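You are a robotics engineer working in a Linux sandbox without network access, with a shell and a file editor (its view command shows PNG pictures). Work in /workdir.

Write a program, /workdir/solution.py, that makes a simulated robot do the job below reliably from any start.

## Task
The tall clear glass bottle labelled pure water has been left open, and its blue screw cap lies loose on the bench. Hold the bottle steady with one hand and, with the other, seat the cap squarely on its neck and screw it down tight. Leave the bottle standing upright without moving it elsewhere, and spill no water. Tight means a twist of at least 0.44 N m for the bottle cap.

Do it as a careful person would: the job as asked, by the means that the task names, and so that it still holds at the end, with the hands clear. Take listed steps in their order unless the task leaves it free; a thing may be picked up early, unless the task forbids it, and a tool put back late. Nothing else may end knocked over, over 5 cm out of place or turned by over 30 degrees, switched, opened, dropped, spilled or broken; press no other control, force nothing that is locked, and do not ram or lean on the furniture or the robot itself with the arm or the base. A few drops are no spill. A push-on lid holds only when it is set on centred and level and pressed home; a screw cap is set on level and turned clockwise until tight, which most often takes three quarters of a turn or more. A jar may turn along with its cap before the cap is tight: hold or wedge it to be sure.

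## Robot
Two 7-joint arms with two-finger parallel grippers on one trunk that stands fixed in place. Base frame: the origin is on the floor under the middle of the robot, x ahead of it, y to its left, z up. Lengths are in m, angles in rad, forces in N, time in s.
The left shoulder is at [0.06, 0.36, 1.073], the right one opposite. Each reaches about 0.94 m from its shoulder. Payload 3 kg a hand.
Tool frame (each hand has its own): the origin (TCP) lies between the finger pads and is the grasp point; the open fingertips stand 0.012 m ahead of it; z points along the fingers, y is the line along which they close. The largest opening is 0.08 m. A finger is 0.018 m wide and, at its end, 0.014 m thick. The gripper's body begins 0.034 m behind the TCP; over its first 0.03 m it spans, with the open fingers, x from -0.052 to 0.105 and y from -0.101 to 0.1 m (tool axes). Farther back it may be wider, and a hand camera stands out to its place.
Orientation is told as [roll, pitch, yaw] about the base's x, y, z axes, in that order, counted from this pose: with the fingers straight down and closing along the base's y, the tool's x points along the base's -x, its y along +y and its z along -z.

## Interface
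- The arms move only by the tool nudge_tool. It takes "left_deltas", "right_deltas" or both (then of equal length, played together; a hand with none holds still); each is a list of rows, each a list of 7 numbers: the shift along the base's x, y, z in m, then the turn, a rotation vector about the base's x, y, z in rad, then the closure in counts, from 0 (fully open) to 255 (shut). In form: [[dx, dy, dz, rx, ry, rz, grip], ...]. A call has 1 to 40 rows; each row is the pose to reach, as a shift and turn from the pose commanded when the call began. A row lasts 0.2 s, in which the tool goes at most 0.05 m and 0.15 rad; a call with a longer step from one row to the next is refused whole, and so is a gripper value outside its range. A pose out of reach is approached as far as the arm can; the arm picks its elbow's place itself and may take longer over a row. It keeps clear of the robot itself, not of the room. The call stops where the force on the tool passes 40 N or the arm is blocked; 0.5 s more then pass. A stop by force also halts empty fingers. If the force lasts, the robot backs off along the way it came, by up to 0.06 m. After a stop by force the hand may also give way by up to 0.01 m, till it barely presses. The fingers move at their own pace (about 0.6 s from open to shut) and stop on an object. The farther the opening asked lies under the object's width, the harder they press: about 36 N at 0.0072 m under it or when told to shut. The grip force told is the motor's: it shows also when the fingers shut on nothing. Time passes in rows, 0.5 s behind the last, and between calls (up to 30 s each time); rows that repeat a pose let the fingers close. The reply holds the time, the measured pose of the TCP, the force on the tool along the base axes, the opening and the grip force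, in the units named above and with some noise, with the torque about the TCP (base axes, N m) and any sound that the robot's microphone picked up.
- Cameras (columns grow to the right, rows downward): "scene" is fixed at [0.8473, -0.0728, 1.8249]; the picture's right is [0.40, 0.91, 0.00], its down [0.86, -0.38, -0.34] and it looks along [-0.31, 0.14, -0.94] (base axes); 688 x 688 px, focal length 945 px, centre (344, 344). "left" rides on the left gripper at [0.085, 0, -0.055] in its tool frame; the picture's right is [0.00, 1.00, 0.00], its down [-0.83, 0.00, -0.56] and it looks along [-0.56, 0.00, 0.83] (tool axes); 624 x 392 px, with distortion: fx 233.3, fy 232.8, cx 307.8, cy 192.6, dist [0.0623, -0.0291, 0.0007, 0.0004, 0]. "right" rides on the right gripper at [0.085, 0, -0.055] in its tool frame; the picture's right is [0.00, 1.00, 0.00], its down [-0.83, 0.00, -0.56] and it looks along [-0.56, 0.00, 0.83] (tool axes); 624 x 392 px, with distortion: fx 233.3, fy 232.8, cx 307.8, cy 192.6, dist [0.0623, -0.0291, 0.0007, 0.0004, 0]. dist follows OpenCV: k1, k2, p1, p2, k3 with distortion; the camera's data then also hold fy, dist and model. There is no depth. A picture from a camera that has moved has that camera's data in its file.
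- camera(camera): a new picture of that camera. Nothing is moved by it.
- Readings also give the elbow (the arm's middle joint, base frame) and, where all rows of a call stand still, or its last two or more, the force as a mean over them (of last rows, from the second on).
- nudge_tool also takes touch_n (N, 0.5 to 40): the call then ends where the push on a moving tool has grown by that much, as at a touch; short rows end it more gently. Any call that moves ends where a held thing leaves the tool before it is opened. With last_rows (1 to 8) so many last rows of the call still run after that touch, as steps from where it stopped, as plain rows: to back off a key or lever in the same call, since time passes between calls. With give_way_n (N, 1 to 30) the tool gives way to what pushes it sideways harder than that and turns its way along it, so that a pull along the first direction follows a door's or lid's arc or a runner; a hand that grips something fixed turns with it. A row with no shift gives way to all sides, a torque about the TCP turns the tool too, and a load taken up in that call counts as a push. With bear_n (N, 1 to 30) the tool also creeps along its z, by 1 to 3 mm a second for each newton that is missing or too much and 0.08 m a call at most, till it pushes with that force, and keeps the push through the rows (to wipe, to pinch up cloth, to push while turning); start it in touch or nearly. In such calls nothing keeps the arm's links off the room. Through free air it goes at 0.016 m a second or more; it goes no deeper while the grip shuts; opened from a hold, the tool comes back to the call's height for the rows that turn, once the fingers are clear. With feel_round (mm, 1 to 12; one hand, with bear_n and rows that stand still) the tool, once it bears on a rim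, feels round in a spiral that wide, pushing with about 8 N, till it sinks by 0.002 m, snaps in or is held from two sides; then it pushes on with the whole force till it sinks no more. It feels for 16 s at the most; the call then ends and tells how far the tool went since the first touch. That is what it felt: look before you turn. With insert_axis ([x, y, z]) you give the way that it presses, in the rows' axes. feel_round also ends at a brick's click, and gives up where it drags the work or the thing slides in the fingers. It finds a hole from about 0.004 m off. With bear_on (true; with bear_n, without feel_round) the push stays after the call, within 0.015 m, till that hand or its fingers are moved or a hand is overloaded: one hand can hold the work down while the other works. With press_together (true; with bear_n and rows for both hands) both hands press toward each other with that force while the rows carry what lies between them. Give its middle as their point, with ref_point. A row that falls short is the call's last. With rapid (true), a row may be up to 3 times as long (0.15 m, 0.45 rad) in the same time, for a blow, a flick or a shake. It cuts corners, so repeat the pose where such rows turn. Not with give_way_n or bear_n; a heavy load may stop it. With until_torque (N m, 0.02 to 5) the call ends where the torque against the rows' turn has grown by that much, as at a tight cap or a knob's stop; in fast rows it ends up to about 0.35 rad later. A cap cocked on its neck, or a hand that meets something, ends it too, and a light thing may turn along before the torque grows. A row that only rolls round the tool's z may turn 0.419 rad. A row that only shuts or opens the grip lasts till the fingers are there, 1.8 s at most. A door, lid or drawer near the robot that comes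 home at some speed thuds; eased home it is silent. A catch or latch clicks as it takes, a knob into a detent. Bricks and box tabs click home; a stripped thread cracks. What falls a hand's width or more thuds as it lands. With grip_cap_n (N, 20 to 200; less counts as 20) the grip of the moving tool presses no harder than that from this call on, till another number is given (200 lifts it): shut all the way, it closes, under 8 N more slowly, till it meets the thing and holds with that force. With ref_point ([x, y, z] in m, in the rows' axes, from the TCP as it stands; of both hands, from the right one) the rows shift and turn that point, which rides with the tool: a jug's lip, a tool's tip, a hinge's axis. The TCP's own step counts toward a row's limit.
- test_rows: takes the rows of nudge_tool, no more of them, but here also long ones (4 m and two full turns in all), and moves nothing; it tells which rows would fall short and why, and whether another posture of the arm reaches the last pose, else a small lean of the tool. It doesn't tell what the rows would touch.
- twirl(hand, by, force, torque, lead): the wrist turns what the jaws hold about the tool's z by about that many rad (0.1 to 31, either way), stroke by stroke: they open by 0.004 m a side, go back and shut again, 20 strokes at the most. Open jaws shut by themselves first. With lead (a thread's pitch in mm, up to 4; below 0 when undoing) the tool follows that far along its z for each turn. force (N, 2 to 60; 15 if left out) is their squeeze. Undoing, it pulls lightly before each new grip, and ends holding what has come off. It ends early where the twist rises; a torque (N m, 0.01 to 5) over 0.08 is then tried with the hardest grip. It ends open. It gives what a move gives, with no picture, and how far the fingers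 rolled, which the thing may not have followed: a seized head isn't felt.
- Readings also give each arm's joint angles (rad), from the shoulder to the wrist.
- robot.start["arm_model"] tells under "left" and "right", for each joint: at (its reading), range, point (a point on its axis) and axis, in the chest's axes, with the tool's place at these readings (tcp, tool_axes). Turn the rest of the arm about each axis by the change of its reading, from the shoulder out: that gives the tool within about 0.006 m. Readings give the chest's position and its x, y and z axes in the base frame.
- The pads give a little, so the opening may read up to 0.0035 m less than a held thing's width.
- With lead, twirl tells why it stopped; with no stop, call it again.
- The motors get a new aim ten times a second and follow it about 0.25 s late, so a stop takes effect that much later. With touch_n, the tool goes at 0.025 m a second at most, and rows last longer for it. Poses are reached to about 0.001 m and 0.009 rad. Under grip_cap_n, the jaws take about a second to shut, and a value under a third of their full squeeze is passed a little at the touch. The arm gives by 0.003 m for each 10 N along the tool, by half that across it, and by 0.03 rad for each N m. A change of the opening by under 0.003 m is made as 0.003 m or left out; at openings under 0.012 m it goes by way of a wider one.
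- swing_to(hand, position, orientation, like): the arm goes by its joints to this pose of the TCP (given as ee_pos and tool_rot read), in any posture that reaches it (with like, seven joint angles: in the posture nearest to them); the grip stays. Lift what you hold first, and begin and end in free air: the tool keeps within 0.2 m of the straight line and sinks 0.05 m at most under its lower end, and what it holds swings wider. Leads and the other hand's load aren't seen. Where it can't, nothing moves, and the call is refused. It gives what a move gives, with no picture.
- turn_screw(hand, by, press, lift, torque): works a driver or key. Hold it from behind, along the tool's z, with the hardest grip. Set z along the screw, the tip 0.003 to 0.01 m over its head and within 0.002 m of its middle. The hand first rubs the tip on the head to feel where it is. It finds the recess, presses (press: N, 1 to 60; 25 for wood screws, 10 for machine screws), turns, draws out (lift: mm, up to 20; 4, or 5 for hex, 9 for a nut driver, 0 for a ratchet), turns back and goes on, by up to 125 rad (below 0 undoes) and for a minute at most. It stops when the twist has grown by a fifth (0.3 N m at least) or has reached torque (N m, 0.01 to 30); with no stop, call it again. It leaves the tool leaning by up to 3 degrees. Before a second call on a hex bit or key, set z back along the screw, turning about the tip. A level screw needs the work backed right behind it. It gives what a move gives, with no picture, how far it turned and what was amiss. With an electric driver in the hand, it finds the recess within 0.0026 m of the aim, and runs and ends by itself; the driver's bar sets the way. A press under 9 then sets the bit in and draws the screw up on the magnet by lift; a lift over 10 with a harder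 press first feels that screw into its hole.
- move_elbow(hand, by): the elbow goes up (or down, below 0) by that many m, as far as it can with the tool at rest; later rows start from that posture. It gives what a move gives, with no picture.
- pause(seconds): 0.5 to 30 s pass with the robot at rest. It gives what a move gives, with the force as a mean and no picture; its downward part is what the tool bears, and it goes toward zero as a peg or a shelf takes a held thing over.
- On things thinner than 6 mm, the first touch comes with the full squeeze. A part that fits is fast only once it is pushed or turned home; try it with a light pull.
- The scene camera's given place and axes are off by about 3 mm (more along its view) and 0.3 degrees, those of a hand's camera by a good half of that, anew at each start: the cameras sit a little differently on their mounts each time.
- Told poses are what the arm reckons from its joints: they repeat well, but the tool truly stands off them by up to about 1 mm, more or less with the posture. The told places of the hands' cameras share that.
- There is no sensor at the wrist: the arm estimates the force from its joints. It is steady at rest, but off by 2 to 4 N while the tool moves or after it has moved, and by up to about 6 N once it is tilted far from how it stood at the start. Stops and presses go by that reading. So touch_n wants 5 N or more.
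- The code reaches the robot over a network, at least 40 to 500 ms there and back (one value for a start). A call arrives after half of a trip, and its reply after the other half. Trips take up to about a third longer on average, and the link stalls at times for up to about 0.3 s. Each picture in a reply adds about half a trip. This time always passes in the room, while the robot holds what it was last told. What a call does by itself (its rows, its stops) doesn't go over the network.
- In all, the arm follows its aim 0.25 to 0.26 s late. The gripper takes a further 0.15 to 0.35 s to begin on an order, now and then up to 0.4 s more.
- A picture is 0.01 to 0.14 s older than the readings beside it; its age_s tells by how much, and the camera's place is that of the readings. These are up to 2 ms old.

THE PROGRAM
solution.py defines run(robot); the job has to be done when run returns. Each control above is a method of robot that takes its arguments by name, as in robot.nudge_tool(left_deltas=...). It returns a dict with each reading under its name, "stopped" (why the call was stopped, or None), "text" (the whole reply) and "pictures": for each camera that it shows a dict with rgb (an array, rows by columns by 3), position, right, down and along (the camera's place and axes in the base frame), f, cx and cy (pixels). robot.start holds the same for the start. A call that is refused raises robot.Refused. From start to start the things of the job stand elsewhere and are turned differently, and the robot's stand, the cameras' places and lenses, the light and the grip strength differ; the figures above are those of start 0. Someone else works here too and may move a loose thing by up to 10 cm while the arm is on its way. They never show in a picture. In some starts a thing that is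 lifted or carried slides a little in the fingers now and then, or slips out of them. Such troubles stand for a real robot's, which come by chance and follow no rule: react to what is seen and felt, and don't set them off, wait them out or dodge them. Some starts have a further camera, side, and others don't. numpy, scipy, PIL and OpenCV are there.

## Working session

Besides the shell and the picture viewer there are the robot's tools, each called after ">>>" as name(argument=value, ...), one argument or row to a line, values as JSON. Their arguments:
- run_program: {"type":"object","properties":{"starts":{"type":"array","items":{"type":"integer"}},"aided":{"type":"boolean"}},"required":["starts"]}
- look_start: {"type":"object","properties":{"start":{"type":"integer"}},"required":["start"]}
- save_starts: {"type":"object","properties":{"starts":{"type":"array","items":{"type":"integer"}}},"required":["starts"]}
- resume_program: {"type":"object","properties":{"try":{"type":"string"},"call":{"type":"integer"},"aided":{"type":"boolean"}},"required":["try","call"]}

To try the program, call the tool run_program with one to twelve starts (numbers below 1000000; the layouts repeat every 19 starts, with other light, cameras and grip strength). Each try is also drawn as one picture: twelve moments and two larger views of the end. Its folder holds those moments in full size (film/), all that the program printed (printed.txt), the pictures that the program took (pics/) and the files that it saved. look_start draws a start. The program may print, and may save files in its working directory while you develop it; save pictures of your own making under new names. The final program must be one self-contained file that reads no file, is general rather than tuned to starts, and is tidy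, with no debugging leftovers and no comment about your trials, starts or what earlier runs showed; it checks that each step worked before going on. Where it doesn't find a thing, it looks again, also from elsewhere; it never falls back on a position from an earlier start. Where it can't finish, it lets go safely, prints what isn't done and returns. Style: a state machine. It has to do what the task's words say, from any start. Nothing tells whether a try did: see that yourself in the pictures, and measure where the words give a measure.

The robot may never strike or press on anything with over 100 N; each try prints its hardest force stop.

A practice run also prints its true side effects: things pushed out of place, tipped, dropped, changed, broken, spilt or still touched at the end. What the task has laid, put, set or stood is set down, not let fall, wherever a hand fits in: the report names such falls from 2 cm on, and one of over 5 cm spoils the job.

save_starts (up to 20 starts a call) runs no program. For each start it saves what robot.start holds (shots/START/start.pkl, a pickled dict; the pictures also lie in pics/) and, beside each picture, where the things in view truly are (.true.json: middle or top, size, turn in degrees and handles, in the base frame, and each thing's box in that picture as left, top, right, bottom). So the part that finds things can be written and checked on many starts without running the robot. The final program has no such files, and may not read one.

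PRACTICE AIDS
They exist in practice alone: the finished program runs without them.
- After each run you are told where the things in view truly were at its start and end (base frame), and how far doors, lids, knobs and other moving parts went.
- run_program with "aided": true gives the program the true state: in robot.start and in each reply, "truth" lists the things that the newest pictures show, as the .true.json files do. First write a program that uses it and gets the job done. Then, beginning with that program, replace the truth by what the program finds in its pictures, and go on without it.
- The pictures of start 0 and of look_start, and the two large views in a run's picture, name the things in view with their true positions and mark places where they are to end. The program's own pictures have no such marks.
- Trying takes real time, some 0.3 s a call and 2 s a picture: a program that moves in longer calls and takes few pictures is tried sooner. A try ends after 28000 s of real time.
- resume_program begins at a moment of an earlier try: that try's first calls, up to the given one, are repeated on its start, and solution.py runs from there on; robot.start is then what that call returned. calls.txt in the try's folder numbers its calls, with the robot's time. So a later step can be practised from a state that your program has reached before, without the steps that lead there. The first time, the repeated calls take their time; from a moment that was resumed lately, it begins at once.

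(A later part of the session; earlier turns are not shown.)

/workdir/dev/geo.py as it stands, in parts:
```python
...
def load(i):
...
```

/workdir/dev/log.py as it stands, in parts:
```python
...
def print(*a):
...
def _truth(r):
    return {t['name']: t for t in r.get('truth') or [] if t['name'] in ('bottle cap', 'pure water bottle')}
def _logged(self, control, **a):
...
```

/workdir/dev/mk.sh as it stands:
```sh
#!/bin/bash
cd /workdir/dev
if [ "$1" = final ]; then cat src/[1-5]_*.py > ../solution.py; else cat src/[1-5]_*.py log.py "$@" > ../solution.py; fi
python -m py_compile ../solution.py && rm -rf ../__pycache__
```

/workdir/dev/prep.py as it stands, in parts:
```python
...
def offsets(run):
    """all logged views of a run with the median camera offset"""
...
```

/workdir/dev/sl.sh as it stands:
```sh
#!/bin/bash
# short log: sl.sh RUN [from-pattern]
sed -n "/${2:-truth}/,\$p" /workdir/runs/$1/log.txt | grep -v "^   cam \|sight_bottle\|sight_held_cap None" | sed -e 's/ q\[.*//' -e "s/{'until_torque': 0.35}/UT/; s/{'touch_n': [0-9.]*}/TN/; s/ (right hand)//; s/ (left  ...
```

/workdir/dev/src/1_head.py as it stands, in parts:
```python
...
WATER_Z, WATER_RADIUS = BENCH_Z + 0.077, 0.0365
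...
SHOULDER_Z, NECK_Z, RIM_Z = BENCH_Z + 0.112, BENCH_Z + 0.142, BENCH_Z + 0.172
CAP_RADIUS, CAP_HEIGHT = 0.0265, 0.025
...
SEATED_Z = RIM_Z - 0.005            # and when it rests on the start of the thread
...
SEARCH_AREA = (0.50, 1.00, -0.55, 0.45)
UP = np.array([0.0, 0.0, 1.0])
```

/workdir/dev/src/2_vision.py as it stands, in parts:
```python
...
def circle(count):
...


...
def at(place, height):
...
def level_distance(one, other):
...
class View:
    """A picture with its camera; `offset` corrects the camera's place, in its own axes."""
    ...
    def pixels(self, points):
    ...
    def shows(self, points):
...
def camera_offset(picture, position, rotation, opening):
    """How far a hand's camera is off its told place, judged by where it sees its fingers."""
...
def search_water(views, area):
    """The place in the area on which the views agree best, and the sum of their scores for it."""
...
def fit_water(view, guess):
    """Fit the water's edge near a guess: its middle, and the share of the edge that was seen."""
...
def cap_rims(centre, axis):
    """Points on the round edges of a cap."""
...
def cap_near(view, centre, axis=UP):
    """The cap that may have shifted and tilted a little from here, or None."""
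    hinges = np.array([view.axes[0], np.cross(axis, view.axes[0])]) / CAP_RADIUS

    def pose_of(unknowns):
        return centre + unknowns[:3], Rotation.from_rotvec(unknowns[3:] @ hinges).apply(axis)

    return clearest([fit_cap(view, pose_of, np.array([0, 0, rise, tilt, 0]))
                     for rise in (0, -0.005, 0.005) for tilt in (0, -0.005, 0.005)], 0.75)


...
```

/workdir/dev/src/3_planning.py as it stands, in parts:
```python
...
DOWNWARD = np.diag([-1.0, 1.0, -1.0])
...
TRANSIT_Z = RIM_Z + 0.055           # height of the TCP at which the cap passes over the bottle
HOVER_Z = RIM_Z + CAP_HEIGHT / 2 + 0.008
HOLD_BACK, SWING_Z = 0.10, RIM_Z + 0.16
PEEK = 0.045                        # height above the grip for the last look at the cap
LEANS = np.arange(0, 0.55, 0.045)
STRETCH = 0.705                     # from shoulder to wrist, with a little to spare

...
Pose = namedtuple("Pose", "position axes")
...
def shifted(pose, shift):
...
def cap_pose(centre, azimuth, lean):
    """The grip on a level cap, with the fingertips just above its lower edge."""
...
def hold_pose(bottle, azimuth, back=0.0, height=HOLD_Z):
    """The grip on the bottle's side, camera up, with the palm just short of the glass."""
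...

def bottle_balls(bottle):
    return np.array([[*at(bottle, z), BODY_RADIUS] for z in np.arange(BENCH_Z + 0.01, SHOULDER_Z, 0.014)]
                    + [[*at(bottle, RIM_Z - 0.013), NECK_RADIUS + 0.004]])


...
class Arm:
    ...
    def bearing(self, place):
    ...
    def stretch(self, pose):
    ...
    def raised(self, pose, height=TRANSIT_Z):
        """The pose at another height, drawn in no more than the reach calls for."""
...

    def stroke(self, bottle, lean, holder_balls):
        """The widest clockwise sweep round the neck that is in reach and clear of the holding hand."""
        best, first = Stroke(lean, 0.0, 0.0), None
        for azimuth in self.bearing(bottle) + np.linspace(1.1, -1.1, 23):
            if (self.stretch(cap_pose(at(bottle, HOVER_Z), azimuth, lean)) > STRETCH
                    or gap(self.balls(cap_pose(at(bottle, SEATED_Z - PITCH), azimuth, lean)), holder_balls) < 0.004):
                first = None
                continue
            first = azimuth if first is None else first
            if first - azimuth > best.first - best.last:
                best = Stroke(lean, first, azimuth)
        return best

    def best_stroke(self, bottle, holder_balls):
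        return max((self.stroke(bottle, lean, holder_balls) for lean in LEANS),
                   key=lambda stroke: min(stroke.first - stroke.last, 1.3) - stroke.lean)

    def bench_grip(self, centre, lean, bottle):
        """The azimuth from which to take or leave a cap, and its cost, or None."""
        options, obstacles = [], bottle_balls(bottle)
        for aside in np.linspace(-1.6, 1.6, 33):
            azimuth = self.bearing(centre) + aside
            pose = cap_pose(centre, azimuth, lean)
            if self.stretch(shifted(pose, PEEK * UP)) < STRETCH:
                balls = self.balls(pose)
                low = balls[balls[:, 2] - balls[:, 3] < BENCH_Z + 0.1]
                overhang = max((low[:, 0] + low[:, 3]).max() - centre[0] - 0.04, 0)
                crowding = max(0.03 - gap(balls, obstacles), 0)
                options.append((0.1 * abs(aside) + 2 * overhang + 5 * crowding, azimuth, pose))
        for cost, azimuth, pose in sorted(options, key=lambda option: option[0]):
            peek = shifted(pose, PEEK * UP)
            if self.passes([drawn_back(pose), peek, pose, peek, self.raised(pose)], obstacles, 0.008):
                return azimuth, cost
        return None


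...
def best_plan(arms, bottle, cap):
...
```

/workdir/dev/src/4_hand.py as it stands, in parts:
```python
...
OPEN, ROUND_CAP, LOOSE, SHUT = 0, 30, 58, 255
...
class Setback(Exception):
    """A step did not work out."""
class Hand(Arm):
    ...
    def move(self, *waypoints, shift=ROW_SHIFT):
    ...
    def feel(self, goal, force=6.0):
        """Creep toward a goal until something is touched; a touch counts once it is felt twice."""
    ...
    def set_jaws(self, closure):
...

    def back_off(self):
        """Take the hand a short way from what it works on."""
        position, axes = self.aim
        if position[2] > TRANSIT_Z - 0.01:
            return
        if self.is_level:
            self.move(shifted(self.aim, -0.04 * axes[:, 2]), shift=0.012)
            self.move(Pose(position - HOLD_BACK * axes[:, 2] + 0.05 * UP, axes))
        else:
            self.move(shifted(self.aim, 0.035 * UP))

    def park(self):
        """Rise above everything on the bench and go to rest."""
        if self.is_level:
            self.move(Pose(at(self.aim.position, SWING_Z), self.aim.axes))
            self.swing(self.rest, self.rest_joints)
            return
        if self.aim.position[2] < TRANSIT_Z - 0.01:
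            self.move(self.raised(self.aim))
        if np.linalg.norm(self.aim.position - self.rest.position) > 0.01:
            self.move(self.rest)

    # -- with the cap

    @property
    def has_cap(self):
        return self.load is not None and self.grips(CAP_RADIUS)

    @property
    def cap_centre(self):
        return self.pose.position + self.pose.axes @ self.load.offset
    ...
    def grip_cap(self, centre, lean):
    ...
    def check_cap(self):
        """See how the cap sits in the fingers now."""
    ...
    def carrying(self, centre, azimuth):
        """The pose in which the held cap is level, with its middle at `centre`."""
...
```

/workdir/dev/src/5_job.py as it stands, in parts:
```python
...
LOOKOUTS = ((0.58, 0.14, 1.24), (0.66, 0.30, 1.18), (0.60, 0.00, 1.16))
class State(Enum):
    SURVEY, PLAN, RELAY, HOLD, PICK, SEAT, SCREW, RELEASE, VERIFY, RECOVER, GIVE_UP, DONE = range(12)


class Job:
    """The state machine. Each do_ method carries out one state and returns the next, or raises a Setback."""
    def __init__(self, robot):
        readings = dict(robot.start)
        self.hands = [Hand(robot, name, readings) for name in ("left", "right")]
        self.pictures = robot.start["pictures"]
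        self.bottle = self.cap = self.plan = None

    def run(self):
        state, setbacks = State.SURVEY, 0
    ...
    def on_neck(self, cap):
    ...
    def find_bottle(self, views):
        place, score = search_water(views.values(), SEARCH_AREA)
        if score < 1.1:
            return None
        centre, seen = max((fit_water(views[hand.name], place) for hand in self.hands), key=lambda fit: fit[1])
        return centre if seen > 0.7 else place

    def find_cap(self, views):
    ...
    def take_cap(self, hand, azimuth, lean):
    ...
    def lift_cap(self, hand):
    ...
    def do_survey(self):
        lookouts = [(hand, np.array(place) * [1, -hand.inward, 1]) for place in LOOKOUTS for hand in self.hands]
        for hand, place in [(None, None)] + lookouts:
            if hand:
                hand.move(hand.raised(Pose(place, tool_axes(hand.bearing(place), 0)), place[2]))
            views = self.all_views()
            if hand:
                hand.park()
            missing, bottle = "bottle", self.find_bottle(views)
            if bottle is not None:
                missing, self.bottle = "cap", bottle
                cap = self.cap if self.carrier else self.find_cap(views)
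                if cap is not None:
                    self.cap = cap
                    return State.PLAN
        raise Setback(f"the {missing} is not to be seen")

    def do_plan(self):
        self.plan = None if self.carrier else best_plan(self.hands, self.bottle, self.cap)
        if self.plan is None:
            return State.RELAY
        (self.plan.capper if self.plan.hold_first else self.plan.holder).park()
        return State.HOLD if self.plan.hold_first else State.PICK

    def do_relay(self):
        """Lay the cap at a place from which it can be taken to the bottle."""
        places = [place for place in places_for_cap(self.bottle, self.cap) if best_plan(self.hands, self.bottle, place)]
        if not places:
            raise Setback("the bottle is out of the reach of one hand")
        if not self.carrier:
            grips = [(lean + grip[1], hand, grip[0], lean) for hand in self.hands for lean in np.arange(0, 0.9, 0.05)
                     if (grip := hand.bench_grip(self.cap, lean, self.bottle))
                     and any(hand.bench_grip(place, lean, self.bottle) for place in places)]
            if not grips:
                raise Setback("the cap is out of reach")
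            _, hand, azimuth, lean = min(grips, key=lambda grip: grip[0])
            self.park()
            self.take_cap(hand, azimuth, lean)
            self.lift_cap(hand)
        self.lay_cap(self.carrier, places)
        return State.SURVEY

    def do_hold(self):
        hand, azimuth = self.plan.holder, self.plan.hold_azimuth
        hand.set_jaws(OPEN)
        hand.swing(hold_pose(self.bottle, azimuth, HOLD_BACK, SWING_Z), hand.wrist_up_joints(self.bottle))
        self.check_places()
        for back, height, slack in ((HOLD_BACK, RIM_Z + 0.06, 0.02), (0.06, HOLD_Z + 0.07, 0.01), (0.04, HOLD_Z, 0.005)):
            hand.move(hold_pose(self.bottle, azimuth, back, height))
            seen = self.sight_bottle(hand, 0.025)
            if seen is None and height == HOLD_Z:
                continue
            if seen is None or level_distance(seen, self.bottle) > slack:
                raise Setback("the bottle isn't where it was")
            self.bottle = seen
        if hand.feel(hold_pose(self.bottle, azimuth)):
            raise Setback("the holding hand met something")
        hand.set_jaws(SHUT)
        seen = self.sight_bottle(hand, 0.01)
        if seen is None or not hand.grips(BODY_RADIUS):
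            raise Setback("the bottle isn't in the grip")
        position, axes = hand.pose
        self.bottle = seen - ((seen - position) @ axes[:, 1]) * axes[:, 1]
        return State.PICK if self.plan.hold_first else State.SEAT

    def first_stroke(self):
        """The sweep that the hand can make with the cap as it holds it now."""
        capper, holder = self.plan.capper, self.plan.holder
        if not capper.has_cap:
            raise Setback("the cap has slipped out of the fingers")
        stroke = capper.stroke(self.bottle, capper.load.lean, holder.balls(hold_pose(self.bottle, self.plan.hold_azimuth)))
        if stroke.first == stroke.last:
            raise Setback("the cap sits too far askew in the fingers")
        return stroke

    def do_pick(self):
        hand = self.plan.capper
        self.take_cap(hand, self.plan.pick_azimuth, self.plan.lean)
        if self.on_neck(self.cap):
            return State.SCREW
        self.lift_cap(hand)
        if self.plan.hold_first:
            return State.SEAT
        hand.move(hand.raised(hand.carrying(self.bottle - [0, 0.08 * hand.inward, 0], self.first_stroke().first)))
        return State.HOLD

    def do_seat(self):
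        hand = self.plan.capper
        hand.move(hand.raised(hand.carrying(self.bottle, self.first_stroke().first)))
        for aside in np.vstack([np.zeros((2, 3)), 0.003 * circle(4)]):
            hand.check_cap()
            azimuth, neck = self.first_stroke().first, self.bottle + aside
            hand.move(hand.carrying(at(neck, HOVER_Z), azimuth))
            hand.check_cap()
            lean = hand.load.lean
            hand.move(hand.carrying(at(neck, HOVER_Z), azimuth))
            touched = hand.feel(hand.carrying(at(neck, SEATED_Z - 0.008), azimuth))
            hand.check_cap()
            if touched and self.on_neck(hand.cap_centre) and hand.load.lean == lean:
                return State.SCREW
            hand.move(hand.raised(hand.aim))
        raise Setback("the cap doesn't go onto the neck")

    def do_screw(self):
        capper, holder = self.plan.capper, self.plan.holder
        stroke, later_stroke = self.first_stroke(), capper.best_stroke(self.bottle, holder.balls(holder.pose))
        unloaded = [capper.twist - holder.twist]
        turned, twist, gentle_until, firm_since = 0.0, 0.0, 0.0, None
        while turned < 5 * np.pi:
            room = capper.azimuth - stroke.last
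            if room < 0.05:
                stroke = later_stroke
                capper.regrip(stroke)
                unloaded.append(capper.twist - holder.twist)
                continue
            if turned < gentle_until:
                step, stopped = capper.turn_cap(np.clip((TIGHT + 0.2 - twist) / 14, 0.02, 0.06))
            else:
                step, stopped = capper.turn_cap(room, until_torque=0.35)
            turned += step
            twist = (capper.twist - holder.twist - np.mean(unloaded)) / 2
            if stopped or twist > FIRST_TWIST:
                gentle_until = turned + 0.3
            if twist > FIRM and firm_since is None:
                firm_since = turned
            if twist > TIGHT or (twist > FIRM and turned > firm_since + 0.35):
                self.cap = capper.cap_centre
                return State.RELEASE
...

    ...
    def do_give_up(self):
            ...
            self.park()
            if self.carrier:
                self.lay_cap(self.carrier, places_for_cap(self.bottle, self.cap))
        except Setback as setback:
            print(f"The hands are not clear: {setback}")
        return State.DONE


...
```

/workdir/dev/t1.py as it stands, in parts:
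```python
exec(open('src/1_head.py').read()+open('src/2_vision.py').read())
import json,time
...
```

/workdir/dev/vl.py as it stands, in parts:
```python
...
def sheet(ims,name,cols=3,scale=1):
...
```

```bash
cd /workdir/dev; W=190 ./sl.sh 013_start15 | grep -v "search\|water" | sed -n '8,75p'
```

```text
 4.8 r n1 p[0.487,-0.328,1.2288] r[0.0,0.0,0.0] F[0.1,1.0,-0.4] Mz 0.02/-0.04 w0.0711 tle[0.818,-0.186,0.946]y-50t0 
 9.5 r n19 p[0.7104,0.0623,1.0873] r[-0.002,-0.4,0.466] F[-1.8,-0.7,0.4] Mz -0.05/0.01 w0.0711 tle[0.818,-0.186,0.946]y-50t0 cap[0.79,0.1,0.872]y-90t0 
 find_bottle [ 0.8137 -0.1861 0.9368]
 find_cap [0.7891 0.101 0.8725]
 sight_cap [0.7891 0.1007 0.8725]
 14.0 r n8 p[0.7896,0.1008,0.9242] r[0.002,-0.407,0.466] F[-2.9,1.1,0.9] Mz -0.02/0.04 w0.0711 tle[0.818,-0.186,0.946]y-50t0 cap[0.79,0.1,0.872]y-90t0 
 sight_cap [0.7892 0.0999 0.8725]
 18.4 r n16 TN p[0.789,0.0995,0.8786] r[0.0,-0.407,0.466] F[-2.2,0.4,0.1] Mz 0.02/0.04 w0.0711 tle[0.818,-0.186,0.946]y-50t0 cap[0.79,0.1,0.872]y-90t0 
 20.2 r n1 p[0.7889,0.0999,0.8783] r[0.002,-0.407,0.466] F[-1.1,-0.3,0.8] Mz 0.02/0.04 w0.0524 tle[0.818,-0.186,0.946]y-50t0 cap[0.79,0.1,0.873]y-90t0 
 21.4 r n3 p[0.7891,0.0999,0.9232] r[0.002,-0.405,0.466] F[-2.2,0.7,-1.5] Mz -0.11/0.04 w0.0524 tle[0.818,-0.186,0.946]y-50t0 cap[0.79,0.1,0.918]y-90t0 
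 23.9 r n8 p[0.772,0.0892,1.0863] r[0.002,-0.407,0.466] F[-0.3,0.7,-0.3] Mz -0.14/0.06 w0.0196 tle[0.818,-0.186,0.946]y-50t0 cap[0.662,0.207,0.874]y-171t176 ['heard: thud','st 8: the held th
!! PICK: the right hand st 8: the held thing left the tool; the commanded pose is now the measured one
== do_recover
 25.6 r n1 p[0.7721,0.0891,1.0865] r[0.002,-0.407,0.466] F[-0.4,1.5,1.5] Mz -0.2/0.05 w0.0711 tle[0.818,-0.186,0.946]y-50t0 cap[0.662,0.21,0.872]y-170t180 
 30.6 r n22 p[0.4799,-0.3597,1.2429] r[0.0,0.002,0.002] F[-0.8,-0.7,0.4] Mz -0.18/0.03 w0.0711 tle[0.818,-0.186,0.946]y-50t0 cap[0.662,0.21,0.872]y-170t180 
== do_survey
 find_bottle [ 0.8088 -0.1897 0.9472]
 find_cap [0.6594 0.2098 0.8725]
== do_plan
 plan [ 0.8088 -0.1897 0.9472] [0.6594 0.2098 0.8725] capper right hold az -53 False pick 38 lean 10
== do_pick
 33.4 r n1 p[0.4798,-0.3597,1.2429] r[0.0,0.002,0.002] F[-0.7,-0.6,0.6] Mz -0.18/0.04 w0.0711 tle[0.818,-0.186,0.946]y-50t0 cap[0.662,0.21,0.872]y-170t180 
 39.0 r n24 p[0.6293,0.1865,1.0869] r[0.002,-0.177,0.662] F[-1.1,-0.5,0.3] Mz 0.06/-0.01 w0.0711 tle[0.818,-0.186,0.946]y-50t0 cap[0.662,0.21,0.872]y-170t180 
 find_bottle [ 0.818 -0.18 0.937]
 find_cap [0.6621 0.2118 0.8725]
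 sight_cap [0.6622 0.2118 0.8725]
 43.4 r n8 p[0.6621,0.2113,0.9217] r[0.002,-0.177,0.662] F[-2.0,0.2,0.4] Mz -0.02/-0.02 w0.0711 tle[0.818,-0.186,0.946]y-50t0 cap[0.662,0.21,0.872]y-170t180 
 sight_cap [0.6622 0.2112 0.8725]
 47.8 r n16 TN p[0.6626,0.2112,0.8774] r[0.002,-0.178,0.662] F[-2.2,0.8,0.4] Mz -0.06/-0.02 w0.0711 tle[0.818,-0.186,0.946]y-50t0 cap[0.662,0.21,0.872]y-170t180 
 49.6 r n1 p[0.6626,0.2113,0.8774] r[0.002,-0.178,0.662] F[-1.7,1.0,0.3] Mz -0.06/-0.02 w0.0521 tle[0.818,-0.186,0.946]y-50t0 cap[0.662,0.211,0.873]y-170t179 
 50.8 r n3 p[0.6622,0.2113,0.9226] r[0.002,-0.178,0.662] F[-1.7,0.0,-0.5] Mz -0.05/-0.03 w0.0521 tle[0.818,-0.186,0.946]y-50t0 cap[0.662,0.211,0.918]y-170t179 
 53.1 r n8 p[0.637,0.1866,1.0872] r[0.002,-0.177,0.662] F[0.2,1.4,-0.7] Mz -0.18/-0.01 w0.0521 tle[0.818,-0.186,0.946]y-50t0 cap[0.637,0.186,1.082]y-170t179 
 57.9 r n20 p[0.8091,-0.2694,1.0871] r[0.0,-0.179,1.325] F[-1.3,0.6,0.6] Mz 0.14/-0.02 w0.0518 tle[0.818,-0.186,0.946]y-50t0 cap[0.809,-0.271,1.082]y-131t180 
== do_hold
 58.7 l n1 p[0.4796,0.3601,1.2432] r[0.0,0.0,0.0] F[-0.5,-1.2,0.4] Mz -0.01/0.14 w0.0801 tle[0.818,-0.186,0.946]y-50t0 cap[0.808,-0.271,1.082]y-131t180 
 62.6 l swing0 p[0.7438,-0.1011,1.1924] r[1.562,1.567,-2.51] F[-0.5,-1.4,-0.4] Mz -0.05/0.03 w0.0801 tle[0.818,-0.186,0.946]y-50t0 cap[0.808,-0.271,1.082]y-131t180 
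 find_bottle [ 0.8166 -0.1845 0.9378]
 65.9 l n5 p[0.7426,-0.1012,1.0919] r[-3.122,1.571,-0.918] F[1.3,0.2,1.7] Mz -0.23/0.02 w0.0801 tle[0.818,-0.186,0.946]y-50t0 cap[0.808,-0.271,1.082]y-130t180 
 68.2 l n6 p[0.7766,-0.1315,0.9946] r[-2.939,1.571,-0.735] F[-0.3,0.3,1.5] Mz -0.23/0.01 w0.0801 tle[0.818,-0.186,0.946]y-50t0 cap[0.808,-0.271,1.082]y-130t180 
 70.0 l n4 p[0.7874,-0.1475,0.9251] r[-3.116,1.571,-0.911] F[0.8,0.1,0.3] Mz -0.41/-0.01 w0.0801 tle[0.818,-0.186,0.946]y-50t0 cap[0.808,-0.271,1.082]y-130t180 
 73.9 l n14 TN p[0.8113,-0.1788,0.9251] r[1.747,1.571,-2.334] F[0.6,-1.6,1.8] Mz -0.29/-0.02 w0.0801 tle[0.818,-0.186,0.946]y-50t0 cap[0.808,-0.271,1.082]y-130t180 
 75.2 l n1 p[0.8113,-0.1791,0.9251] r[-2.159,1.569,0.048] F[0.2,-0.7,2.2] Mz -0.27/-0.02 w0.0767 tle[0.817,-0.187,0.946]y-50t0 cap[0.808,-0.271,1.082]y-130t180 
== do_seat
 77.2 r n5 p[0.8124,-0.1877,1.087] r[0.0,-0.178,1.325] F[-1.9,-0.6,0.1] Mz -0.13/-0.28 w0.0518 tle[0.817,-0.187,0.946]y-50t0 cap[0.812,-0.189,1.082]y-130t180 
 capfit (([ 0.8106,-0.1884, 1.0831]),([0.6,2.2]),0.94)
 load [1.3 0. 4.8] 10.3 -> [1.8 0. 3.6] 10.3
 79.1 r n3 p[0.8173,-0.1859,1.0563] r[0.0,-0.18,1.325] F[-2.4,0.4,0.6] Mz -0.1/-0.29 w0.0518 tle[0.817,-0.187,0.946]y-50t0 cap[0.817,-0.187,1.052]y-130t180 
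 capfit (([ 0.8158,-0.187 , 1.0525]),([0.8,1.3]),0.89)
 load [1.8 0. 3.6] 10.3 -> [2.1 0. 3.5] 10.3
 80.8 r n2 p[0.8172,-0.1859,1.0565] r[0.0,-0.18,1.325] F[-2.4,0.5,0.6] Mz -0.09/-0.29 w0.0518 tle[0.817,-0.187,0.946]y-50t0 cap[0.817,-0.187,1.052]y-130t180 
 82.6 r n12 TN p[0.8173,-0.1855,1.049] r[0.0,-0.178,1.325] F[0.0,-0.1,1.0] Mz 0.04/-0.31 w0.0518 tle[0.818,-0.187,0.946]y-50t0 cap[0.817,-0.187,1.045]y-130t180 ['st 6: touch']
 83.9 r n9 TN p[0.8171,-0.1852,1.049] r[0.0,-0.18,1.325] F[-1.7,-0.8,0.6] Mz 0.02/-0.28 w0.0518 tle[0.818,-0.187,0.946]y-50t0 cap[0.817,-0.187,1.045]y-130t180 ['st 3: touch']
 capfit (([ 0.8156,-0.1864, 1.0454]),([1.,1.]),0.91)
 load [2.1 0. 3.5] 10.3 -> [2.1 0. 3.3] 10.3
 85.8 r n3 p[0.8125,-0.1862,1.0874] r[0.0,-0.18,1.326] F[-0.9,0.1,-0.8] Mz 0.03/-0.3 w0.0518 tle[0.817,-0.187,0.946]y-50t0 cap[0.812,-0.187,1.083]y-130t180 
 capfit (([ 0.8113,-0.1876, 1.0836]),([0.7,1. ]),0.91)
 load [2.1 0. 3.3] 10.3 -> [2.3 0. 3.5] 10.3
 87.7 r n3 p[0.8185,-0.1864,1.0569] r[0.0,-0.18,1.325] F[-0.7,0.8,0.3] Mz -0.13/-0.31 w0.0518 tle[0.817,-0.187,0.946]y-50t0 cap[0.818,-0.188,1.052]y-130t180 
 capfit (([ 0.8169,-0.1879, 1.053 ]),([0.9,1.3]),0.89)
 load [2.3 0. 3.5] 10.3 -> [2.5 0. 3.5] 10.3
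 89.4 r n2 p[0.8184,-0.1862,1.0569] r[0.0,-0.18,1.325] F[-0.8,0.6,0.2] Mz -0.13/-0.28 w0.0518 tle[0.817,-0.187,0.946]y-50t0 cap[0.818,-0.187,1.052]y-130t180 
 91.0 r n12 TN p[0.8187,-0.1861,1.0491] r[0.0,-0.18,1.325] F[-2.1,0.2,1.2] Mz -0.06/-0.28 w0.0518 tle[0.817,-0.187,0.946]y-50t0 cap[0.818,-0.187,1.045]y-130t180 ['st 5: touch']
 92.2 r n9 TN p[0.8179,-0.1859,1.0494] r[0.0,-0.178,1.325] F[-0.3,-0.2,1.2] Mz -0.11/-0.28 w0.0518 tle[0.817,-0.187,0.946]y-50t0 cap[0.818,-0.187,1.045]y-130t180 ['st 3: touch']
 capfit (([ 0.8167,-0.1872, 1.0454]),([1.,1.]),0.93)
 load [2.5 0. 3.5] 10.3 -> [2.2 0. 3.6] 10.3
 94.2 r n3 p[0.8132,-0.1862,1.0872] r[0.0,-0.18,1.327] F[-1.9,-0.7,-1.0] Mz -0.29/-0.28 w0.0518 tle[0.817,-0.187,0.946]y-50t0 cap[0.813,-0.187,1.083]y-130t180 
 capfit (([ 0.8119,-0.1878, 1.0832]),([0.4,1.3]),0.92)
 load [2.2 0. 3.6] 10.3 -> [2.6 0. 3.6] 10.3
```

View /workdir/runs/013_start15/film.png

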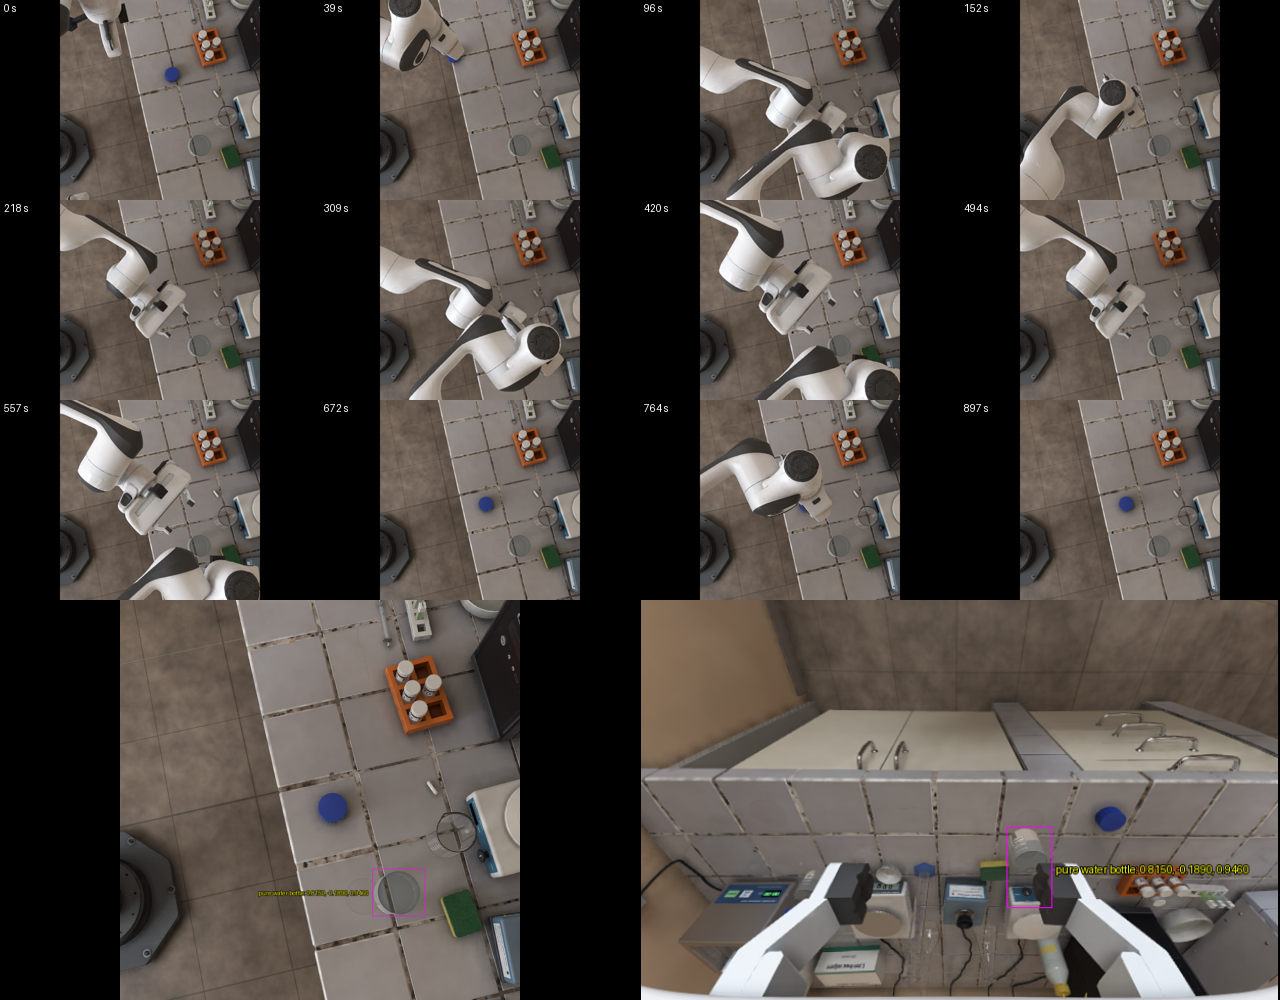

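```bash
cd /workdir/dev; cat > t15.py <<'EOF'
exec(open('prep.py').read())
ims=[];n=0
for e in offsets('013_start15'):
    t=e['truth'].get('bottle cap')
    if not t: continue
    v=View(e['pic'],e['off']); c=np.array(t['centre'])
    if not v.shows(c): continue
    p=v.pixels(cap_rims(c,UP)); m=(p.min(0)+p.max(0))/2; r=int(np.ptp(p,axis=0).max()*0.65)
    im=cv2.getRectSubPix(e['pic']['rgb'],(2*r,2*r),tuple(m.astype(float))); im=cv2.resize(im,(240,240),interpolation=cv2.INTER_CUBIC)
    im=(255*(im/255.)**0.6).astype(np.uint8)
    cv2.putText(im,f"{e['cam']} {e['state'][3:]} t{t['tilt']}",(2,14),0,0.5,(255,255,0)); ims.append(im)
    if len(ims)==21: break
sheet(ims,'a.png',7)
EOF
python t15.py
```

```text
(no output)
```

View /workdir/dev/a.png

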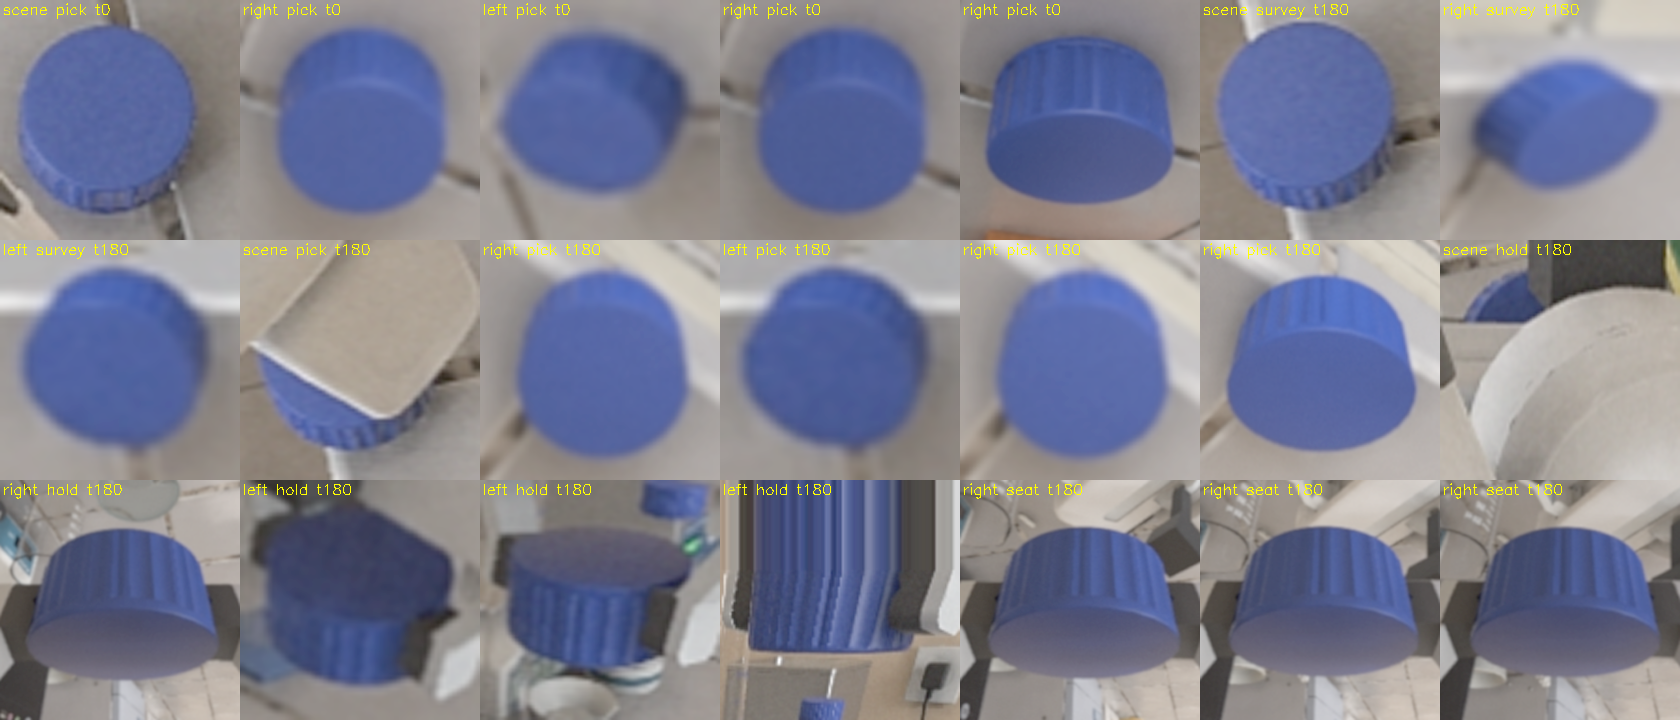

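```bash
cd /workdir/dev; W=200 ./sl.sh 013_start15 | grep -v "search\|water\|capfit" | grep -n "==\|!!\|plan\|load\|find_" | awk '{ if ($0 ~ /load/) { n++; if (n%6!=1) next }; print }' | sed -n '14,75p' | cut -c1-150; W=200 ./sl.sh 013_start15 | grep -B14 -m1 "too far askew" | cut -c1-190
```

```text
26:== do_plan
27: plan [ 0.8088 -0.1897 0.9472] [0.6594 0.2098 0.8725] capper right hold az -53 False pick 38 lean 10
28:== do_pick
31: find_bottle [ 0.818 -0.18 0.937]
32: find_cap [0.6621 0.2118 0.8725]
41:== do_hold
44: find_bottle [ 0.8166 -0.1845 0.9378]
50:== do_seat
52: load [1.3 0. 4.8] 10.3 -> [1.8 0. 3.6] 10.3
68: load [2.2 0. 3.6] 10.3 -> [2.6 0. 3.6] 10.3
84: load [2.2 0. 3.4] 10.3 -> [2.6 0. 3.4] 10.3
100:!! SEAT: the cap doesn't go onto the neck
101:== do_recover
108:== do_survey
109: find_bottle [ 0.8141 -0.1883 0.9369]
110:== do_plan
111:== do_relay
114: load [1.9 0. 3.2] 10.3 -> [ 2.5 -0. 3.8] 10.3
121:== do_survey
122: find_bottle [ 0.8061 -0.1925 0.9491]
123: find_cap [ 0.7348 -0.0084 0.8725]
124:== do_plan
125: plan [ 0.8061 -0.1925 0.9491] [ 0.7348 -0.0084 0.8725] capper right hold az -54 False pick 22 lean 0
126:== do_pick
129: find_bottle [ 0.8182 -0.1883 0.9368]
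130: find_cap [ 0.7397 -0.0082 0.8725]
139:== do_hold
142: find_bottle [ 0.8181 -0.1881 0.9399]
148:== do_seat
149:!! SEAT: the cap sits too far askew in the fingers
150:== do_recover
157:== do_survey
158: find_bottle [ 0.8145 -0.1883 0.9374]
159:== do_plan
160:== do_relay
170:== do_survey
171: find_bottle [ 0.8124 -0.1896 0.9427]
172: find_cap [ 0.7378 -0.0103 0.8725]
173:== do_plan
174: plan [ 0.8124 -0.1896 0.9427] [ 0.7378 -0.0103 0.8725] capper right hold az -53 False pick 22 lean 3
175:== do_pick
178: find_bottle [ 0.8177 -0.1881 0.9369]
179: find_cap [ 0.741 -0.009 0.8725]
188:== do_hold
191: find_bottle [ 0.8176 -0.1877 0.9388]
197:== do_seat
209: load [0.9 0. 2.3] 2.6 -> [ 0.8 -0. 2.2] 2.6
225: load [1. 0. 2.5] 2.6 -> [0.5 0. 2.8] 2.6
241: load [1.1 0. 2. ] 2.6 -> [0.7 0. 2.2] 2.6
247:!! SEAT: the cap doesn't go onto the neck
248:== do_recover
255:== do_survey
256: find_bottle [ 0.8148 -0.19 0.937 ]
257:== do_plan
258:== do_relay
268:== do_survey
269: find_bottle [ 0.8125 -0.189 0.9423]
270: find_cap [ 0.7372 -0.0121 0.8725]
271:== do_plan
272: plan [ 0.8125 -0.189 0.9423] [ 0.7372 -0.0121 0.8725] capper right hold az -53 False pick 21 lean 3
273:== do_pick
276: find_bottle [ 0.8178 -0.1879 0.9365]
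 198.8 l n5 p[0.7411,-0.104,1.092] r[2.703,1.569,-1.38] F[0.1,-0.5,0.6] Mz -0.18/-0.23 w0.0801 tle[0.817,-0.187,0.946]y-50t0 cap[0.806,-0.273,1.083]y-130t180 
 search [ 0.8171 -0.1875] 0.78
 water [ 0.8177 -0.1876 0.9385] 0.96
 201.1 l n6 p[0.7765,-0.1315,0.9953] r[2.869,1.569,-1.217] F[0.8,-0.6,-1.2] Mz -0.21/-0.17 w0.0801 tle[0.817,-0.187,0.946]y-50t0 cap[0.806,-0.273,1.083]y-130t180 
 search [ 0.8167 -0.1886] 0.64
 water [ 0.8175 -0.1875 0.9377] 0.94
 202.9 l n4 p[0.7875,-0.1474,0.9255] r[2.953,1.569,-1.131] F[-0.4,-1.5,0.3] Mz -0.16/-0.15 w0.0801 tle[0.817,-0.187,0.946]y-50t0 cap[0.806,-0.273,1.083]y-130t180 
 search [ 0.8165 -0.1885] 0.45
 water [ 0.817 -0.1873 0.9378] 0.93
 206.7 l n14 TN p[0.8113,-0.1792,0.9254] r[2.588,1.571,-1.496] F[-0.5,0.1,-0.2] Mz -0.24/-0.12 w0.0801 tle[0.817,-0.187,0.946]y-50t0 cap[0.806,-0.273,1.083]y-130t180 
 208.4 l n1 p[0.8115,-0.1791,0.9254] r[2.058,1.567,-2.027] F[-0.1,-0.3,-0.2] Mz -0.24/-0.13 w0.0767 tle[0.817,-0.187,0.946]y-50t0 cap[0.806,-0.273,1.083]y-130t180 
 search [ 0.817 -0.1873] 0.4
 water [ 0.8169 -0.1874 0.9376] 1.0
== do_seat
!! SEAT: the cap sits too far askew in the fingers
```

```bash
cd /workdir/dev; cat > t16.py <<'EOF'
exec(open('prep.py').read())
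from multiprocessing import Pool
def one(i):
    S,T=load(i); tb=np.array(T['pure water bottle']['centre']); V={}
    for n,p in S['pictures'].items():
        off=camera_offset(p,np.array(S[n+'_ee_pos']),Rotation.from_euler('xyz',S[n+'_tool_rot']).as_matrix()@DOWNWARD,S[n+'_grip_width']) if n in('left','right') else None
        V[n]=View(p,np.zeros(3) if off is None else off)
    place,score=search_water(V.values(),SEARCH_AREA)
    c,seen=max((fit_water(V[h],place) for h in('left','right')),key=lambda f:f[1])
    return [i,score,level_distance(place,tb)*1e3,level_distance(c,tb)*1e3,seen,(c[2]-WATER_Z)*1e3]
with Pool(2) as P: R=np.array(P.map(one,range(79)))
print('score',np.sort(R[:,1])[:8].round(2),'place err',np.percentile(R[:,2],[50,90,100]).round(1),'fit err',np.percentile(R[:,3],[50,90,100]).round(1))
print(R[np.argsort(-R[:,3])[:8]].round(2)); print(R[np.argsort(-R[:,2])[:5]].round(2))
EOF
python t16.py
```

```text
score [1.37 1.83 1.84 1.87 2.09 2.12 2.16 2.18] place err [1.4 3.  6.3] fit err [2.  4.7 7.4]
[[53.    1.83  2.    7.37  0.97  5.02]
 [70.    2.57  2.83  5.74  0.99  5.57]
 [66.    2.45  2.24  5.64  1.    8.9 ]
 [72.    1.37  4.    4.96  0.81  6.09]
 [78.    2.42  1.41  4.91  1.    8.13]
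 [23.    2.43  6.32  4.91  1.    5.58]
 [39.    2.3   0.    4.8   0.98  4.45]
 [ 4.    2.65  2.    4.75  1.    6.88]]
[[23.    2.43  6.32  4.91  1.    5.58]
 [24.    2.58  4.47  0.54  1.    1.06]
 [72.    1.37  4.    4.96  0.81  6.09]
 [32.    2.61  4.    1.9   1.    2.42]
 [63.    2.12  3.16  1.53  1.    5.49]]
```

```bash
cd /workdir/dev; python - <<'EOF'
p='src/2_vision.py'; s=open(p).read()
s=s.replace("pose_of, np.array([0, 0, rise, tilt, 0]))","pose_of, np.array([*(rise * axis), tilt, 0]))")
open(p,'w').write(s)

p='src/3_planning.py'; s=open(p).read()
s=s.replace("STRETCH = 0.705                     # from shoulder to wrist, with a little to spare","STRETCH, FULL_STRETCH = 0.705, 0.715    # from shoulder to wrist: as planned, and at a pinch")
s=s.replace("def stroke(self, bottle, lean, holder_balls):","def stroke(self, bottle, lean, holder_balls, reach=STRETCH):").replace("HOVER_Z), azimuth, lean)) > STRETCH","HOVER_Z), azimuth, lean)) > reach")
s=s.replace('''def bottle_balls(''','''def sideways(pose, inward, centre):
    """A pose about the origin, swung to point in from its arm's side and moved to `centre`."""
    swing = Rotation.from_euler("x", inward * np.pi / 2).as_matrix()
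    return Pose(centre + swing @ pose.position, swing @ pose.axes)


def bottle_balls(''')
s=s.replace('''            if self.stretch(shifted(pose, PEEK * UP)) < STRETCH:
                balls = self.balls(pose)
''','''            balls = self.balls(pose)
            if self.stretch(shifted(pose, PEEK * UP)) < STRETCH:
''')
open(p,'w').write(s)

p='src/4_hand.py'; s=open(p).read()
a=s.index('    def back_off(self)'); b=s.index('    def park(self)')
s=s[:a]+'''    def back_off(self):
        """Take the hand a short way from what it works on."""
        position, axes = self.aim
        if self.is_level and position[2] < SWING_Z - 0.01:
            self.move(shifted(self.aim, -0.04 * axes[:, 2]), shift=0.012)
            self.move(Pose(position - HOLD_BACK * axes[:, 2] + 0.05 * UP, axes))
        elif position[2] < TRANSIT_Z - 0.01:
            self.move(shifted(self.aim, 0.035 * UP))

'''+s[b:]
a=s.index('    def park(self)'); b=s.index('    # -- with the cap')
s=s[:a]+'''    def rise(self):
        if self.aim.position[2] < TRANSIT_Z - 0.01:
            self.move(self.raised(self.aim))

    def park(self):
        """Rise above everything on the bench and go to rest."""
        if self.is_level:
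            self.move(Pose(at(self.aim.position, SWING_Z), self.aim.axes))
            self.swing(self.rest, self.rest_joints)
        elif np.linalg.norm(self.aim.position - self.rest.position) > 0.01:
            self.rise()
            self.move(self.rest)

'''+s[b:]
open(p,'w').write(s)

p='src/5_job.py'; s=open(p).read()
s=s.replace("SURVEY, PLAN, RELAY, HOLD, PICK, SEAT, SCREW, RELEASE, VERIFY, RECOVER, GIVE_UP, DONE = range(12)","SURVEY, PLAN, HOLD, PICK, SEAT, SCREW, RELEASE, VERIFY, DONE = range(9)\n    RECOVER, RELAY, TURN_OVER, GIVE_UP = range(9, 13)")
s=s.replace("self.bottle = self.cap = self.plan = None\n","self.bottle = self.cap = self.plan = None\n        self.upside_down = False        # whether the cap in the hand seems to be so\n")
s=s.replace('''        if score < 1.1:
            return None
        centre, seen = max((fit_water(views[hand.name], place) for hand in self.hands), key=lambda fit: fit[1])
        return centre if seen > 0.7 else place
''','''        return place if score > 1.1 else None
''')
s=s.replace('''    def park(self):
        for hand in sorted(self.hands, key=lambda hand: hand.is_level):
            hand.park()
''','''    def carry_aside(self, hand, azimuth):
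        """Wait with the cap over the bench, on the hand's own side of the bottle."""
        hand.rise()
        pose = hand.carrying(self.bottle - [0, 0.08 * hand.inward, 0], azimuth)
        hand.move(hand.raised(pose, max(hand.aim.position[2], TRANSIT_Z)))

    def park(self):
        for hand in sorted(self.hands, key=lambda hand: (hand.is_level, hand.has_cap)):
            if hand.has_cap:
                self.carry_aside(hand, hand.bearing(self.bottle))
            else:
                hand.park()
''')
s=s.replace("for place in LOOKOUTS for hand in self.hands]","for place in LOOKOUTS\n                    for hand in self.hands if not hand.has_cap]")
s=s.replace('''        self.plan = None if self.carrier else best_plan(self.hands, self.bottle, self.cap)
        if self.plan is None:''','''        if self.carrier:
            return State.TURN_OVER if self.upside_down else State.RELAY
        self.upside_down = False
        self.plan = best_plan(self.hands, self.bottle, self.cap)
        if self.plan is None:''')
s=s.replace("for lean in np.arange(0, 0.9, 0.05)","for lean in LEANS")
s=s.replace('''    def do_hold(self):''','''    def do_turn_over(self):
        """Pass the cap to the other hand, which takes it from the opposite side with its jaws across."""
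        giver = self.carrier
        taker, = (hand for hand in self.hands if hand is not giver)
        meeting = np.array([min(max(self.bottle[0], self.cap[0]), 0.78), 0, RIM_Z + 0.13])
        giver.check_cap()
        taker.set_jaws(ROUND_CAP)
        giver.move(giver.raised(giver.aim, meeting[2]),
                   sideways(giver.carrying(np.zeros(3), -giver.inward * np.pi / 2), giver.inward, meeting))
        giver.check_cap()
        centre, lean = giver.cap_centre, LEANS[5]
        taker.move(*(sideways(cap_pose(back * UP, 0, lean), taker.inward, centre) for back in (0.12, 0.04)))
        if taker.feel(sideways(cap_pose(np.zeros(3), 0, lean), taker.inward, centre), 8):
            raise Setback("the hands met before the cap was between the fingers")
        taker.grip_cap(centre, lean)
        self.upside_down = False
        giver.set_jaws(ROUND_CAP)
        giver.back_off()
        self.park()
        return State.PLAN

    def do_hold(self):''')
s=s.replace('''        stroke = capper.stroke(self.bottle, capper.load.lean, holder.balls(hold_pose(self.bottle, self.plan.hold_azimuth)))
        if stroke.first == stroke.last:
            raise Setback("the cap sits too far askew in the fingers")
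        return stroke
''','''        holder_balls = holder.balls(hold_pose(self.bottle, self.plan.hold_azimuth))
        for reach in (STRETCH, FULL_STRETCH):
            stroke = capper.stroke(self.bottle, capper.load.lean, holder_balls, reach)
            if stroke.first > stroke.last:
                return stroke
        raise Setback("the neck can't be reached with the cap held this way")
''')
s=s.replace("        hand.move(hand.raised(hand.carrying(self.bottle - [0, 0.08 * hand.inward, 0], self.first_stroke().first)))\n","        self.carry_aside(hand, self.first_stroke().first)\n")
a=s.index('    def do_seat(self)'); b=s.index('    def do_screw(self)')
s=s[:a]+'''    def do_seat(self):
        hand = self.plan.capper
        hand.move(hand.raised(hand.carrying(self.bottle, self.first_stroke().first)))
        hand.check_cap()
        on_rim = 0
        for aside in np.vstack([np.zeros((2, 3)), 0.003 * circle(4)]):
            azimuth, neck, lean = self.first_stroke().first, self.bottle + aside, hand.load.lean
            hand.move(hand.carrying(at(neck, HOVER_Z), azimuth))
            touched = hand.feel(hand.carrying(at(neck, SEATED_Z - 0.008), azimuth))
            hand.check_cap()
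            if touched and self.on_neck(hand.cap_centre) and hand.load.lean == lean:
                return State.SCREW
            on_rim += hand.cap_centre[2] > RIM_Z + CAP_HEIGHT / 4
            hand.move(hand.carrying(at(neck, HOVER_Z), azimuth))
        self.upside_down = on_rim >= 5
        raise Setback("the cap doesn't go onto the neck")

'''+s[b:]
open(p,'w').write(s)
EOF
cat > x_flip.py <<'EOF'

_plan = Job.do_plan
_once = [1]
def _do_plan(self):
    if _once:
        _once.pop()
        p = best_plan(self.hands, self.bottle, self.cap)
        self.park(); self.take_cap(p.capper, p.pick_azimuth, p.lean); self.lift_cap(p.capper); self.upside_down = True; self.park()
    return _plan(self)
Job.do_plan = _do_plan
EOF
./mk.sh x_flip.py
```

```text
(no output)
```

>>> run_program(
  starts=[8,16],
  aided=true,
)

```text
start 8: the program ran to its end; ended at 123 s after 93 calls; force stops 0; side effects: none; picture: runs/014_start8/film.png
truly, at the start (base frame, m): pure water bottle middle [0.7, -0.114, 0.946], turned -1.0 degrees; measuring cylinder middle [0.94, -0.39, 0.985], turned -90.0 degrees; sponge middle [0.925, -0.2, 0.873]; bottle cap middle [0.79, 0.15, 0.872], turned -90.0 degrees
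truly, at the end (base frame, m): pure water bottle middle [0.7, -0.114, 0.946], turned -1.0 degrees
truly, parts that move: syringe plunger slides from 0 (shut) to 60 (open) mm: -0 at the start, -0 to -0 on the way, -0 at the end; spare computer power button slides from 0 (shut) to 2 (open) mm: -0 at the start, -0 to -0 on the way, -0 at the end; top lab drawer unit drawer slides from 0 (shut) to 455 (open) mm: 0 at the start, 0 to 0 on the way, 0 at the end; mixer cup slides from 0 (shut) to 4 (open) mm: -0 at the start, -0 to -0 on the way, -0 at the end
TURN_OVER: the left hand fell short of its goal
TURN_OVER: the left hand fell short of its goal
TURN_OVER: the left hand fell short of its goal
TURN_OVER: the left hand fell short of its goal
TURN_OVER: the left hand fell short of its goal
TURN_OVER: the left hand fell short of its goal
TURN_OVER: the left hand fell short of its goal
TURN_OVER: the left hand fell short of its goal
Not done: the cap is not screwed down tight on the bottle.

start 16: the program ran to its end; ended at 395 s after 206 calls; force stops 0; side effects: none; picture: runs/014_start16/film.png
truly, at the start (base frame, m): pure water bottle middle [0.793, -0.167, 0.946], turned 78.0 degrees; bottle cap middle [0.79, 0.1, 0.872], turned -90.0 degrees; vial cap middle [0.939, 0.174, 0.918], turned -92.0 degrees; vial cap middle [0.937, 0.216, 0.918], turned -100.0 degrees; vial cap middle [0.941, 0.132, 0.918], turned -84.0 degrees
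truly, at the end (base frame, m): pure water bottle middle [0.792, -0.167, 0.946], turned 78.0 degrees; bottle cap middle [0.792, -0.167, 1.023], turned -39.0 degrees
truly, parts that move: syringe plunger slides from 0 (shut) to 60 (open) mm: -0 at the start, -0 to -0 on the way, -0 at the end; spare computer power button slides from 0 (shut) to 2 (open) mm: -0 at the start, -0 to -0 on the way, -0 at the end; stirrer dial turns from 0 (shut) to 180 (open) degrees: 0 at the start, 0 to 0 on the way, 0 at the end; top lab drawer unit drawer slides from 0 (shut) to 455 (open) mm: 0 at the start, 0 to 0 on the way, 0 at the end; mixer cup slides from 0 (shut) to 4 (open) mm: -0 at the start, -0 to -0 on the way, -0 at the end
SEAT: the cap doesn't go onto the neck
The cap is screwed down tight.
```

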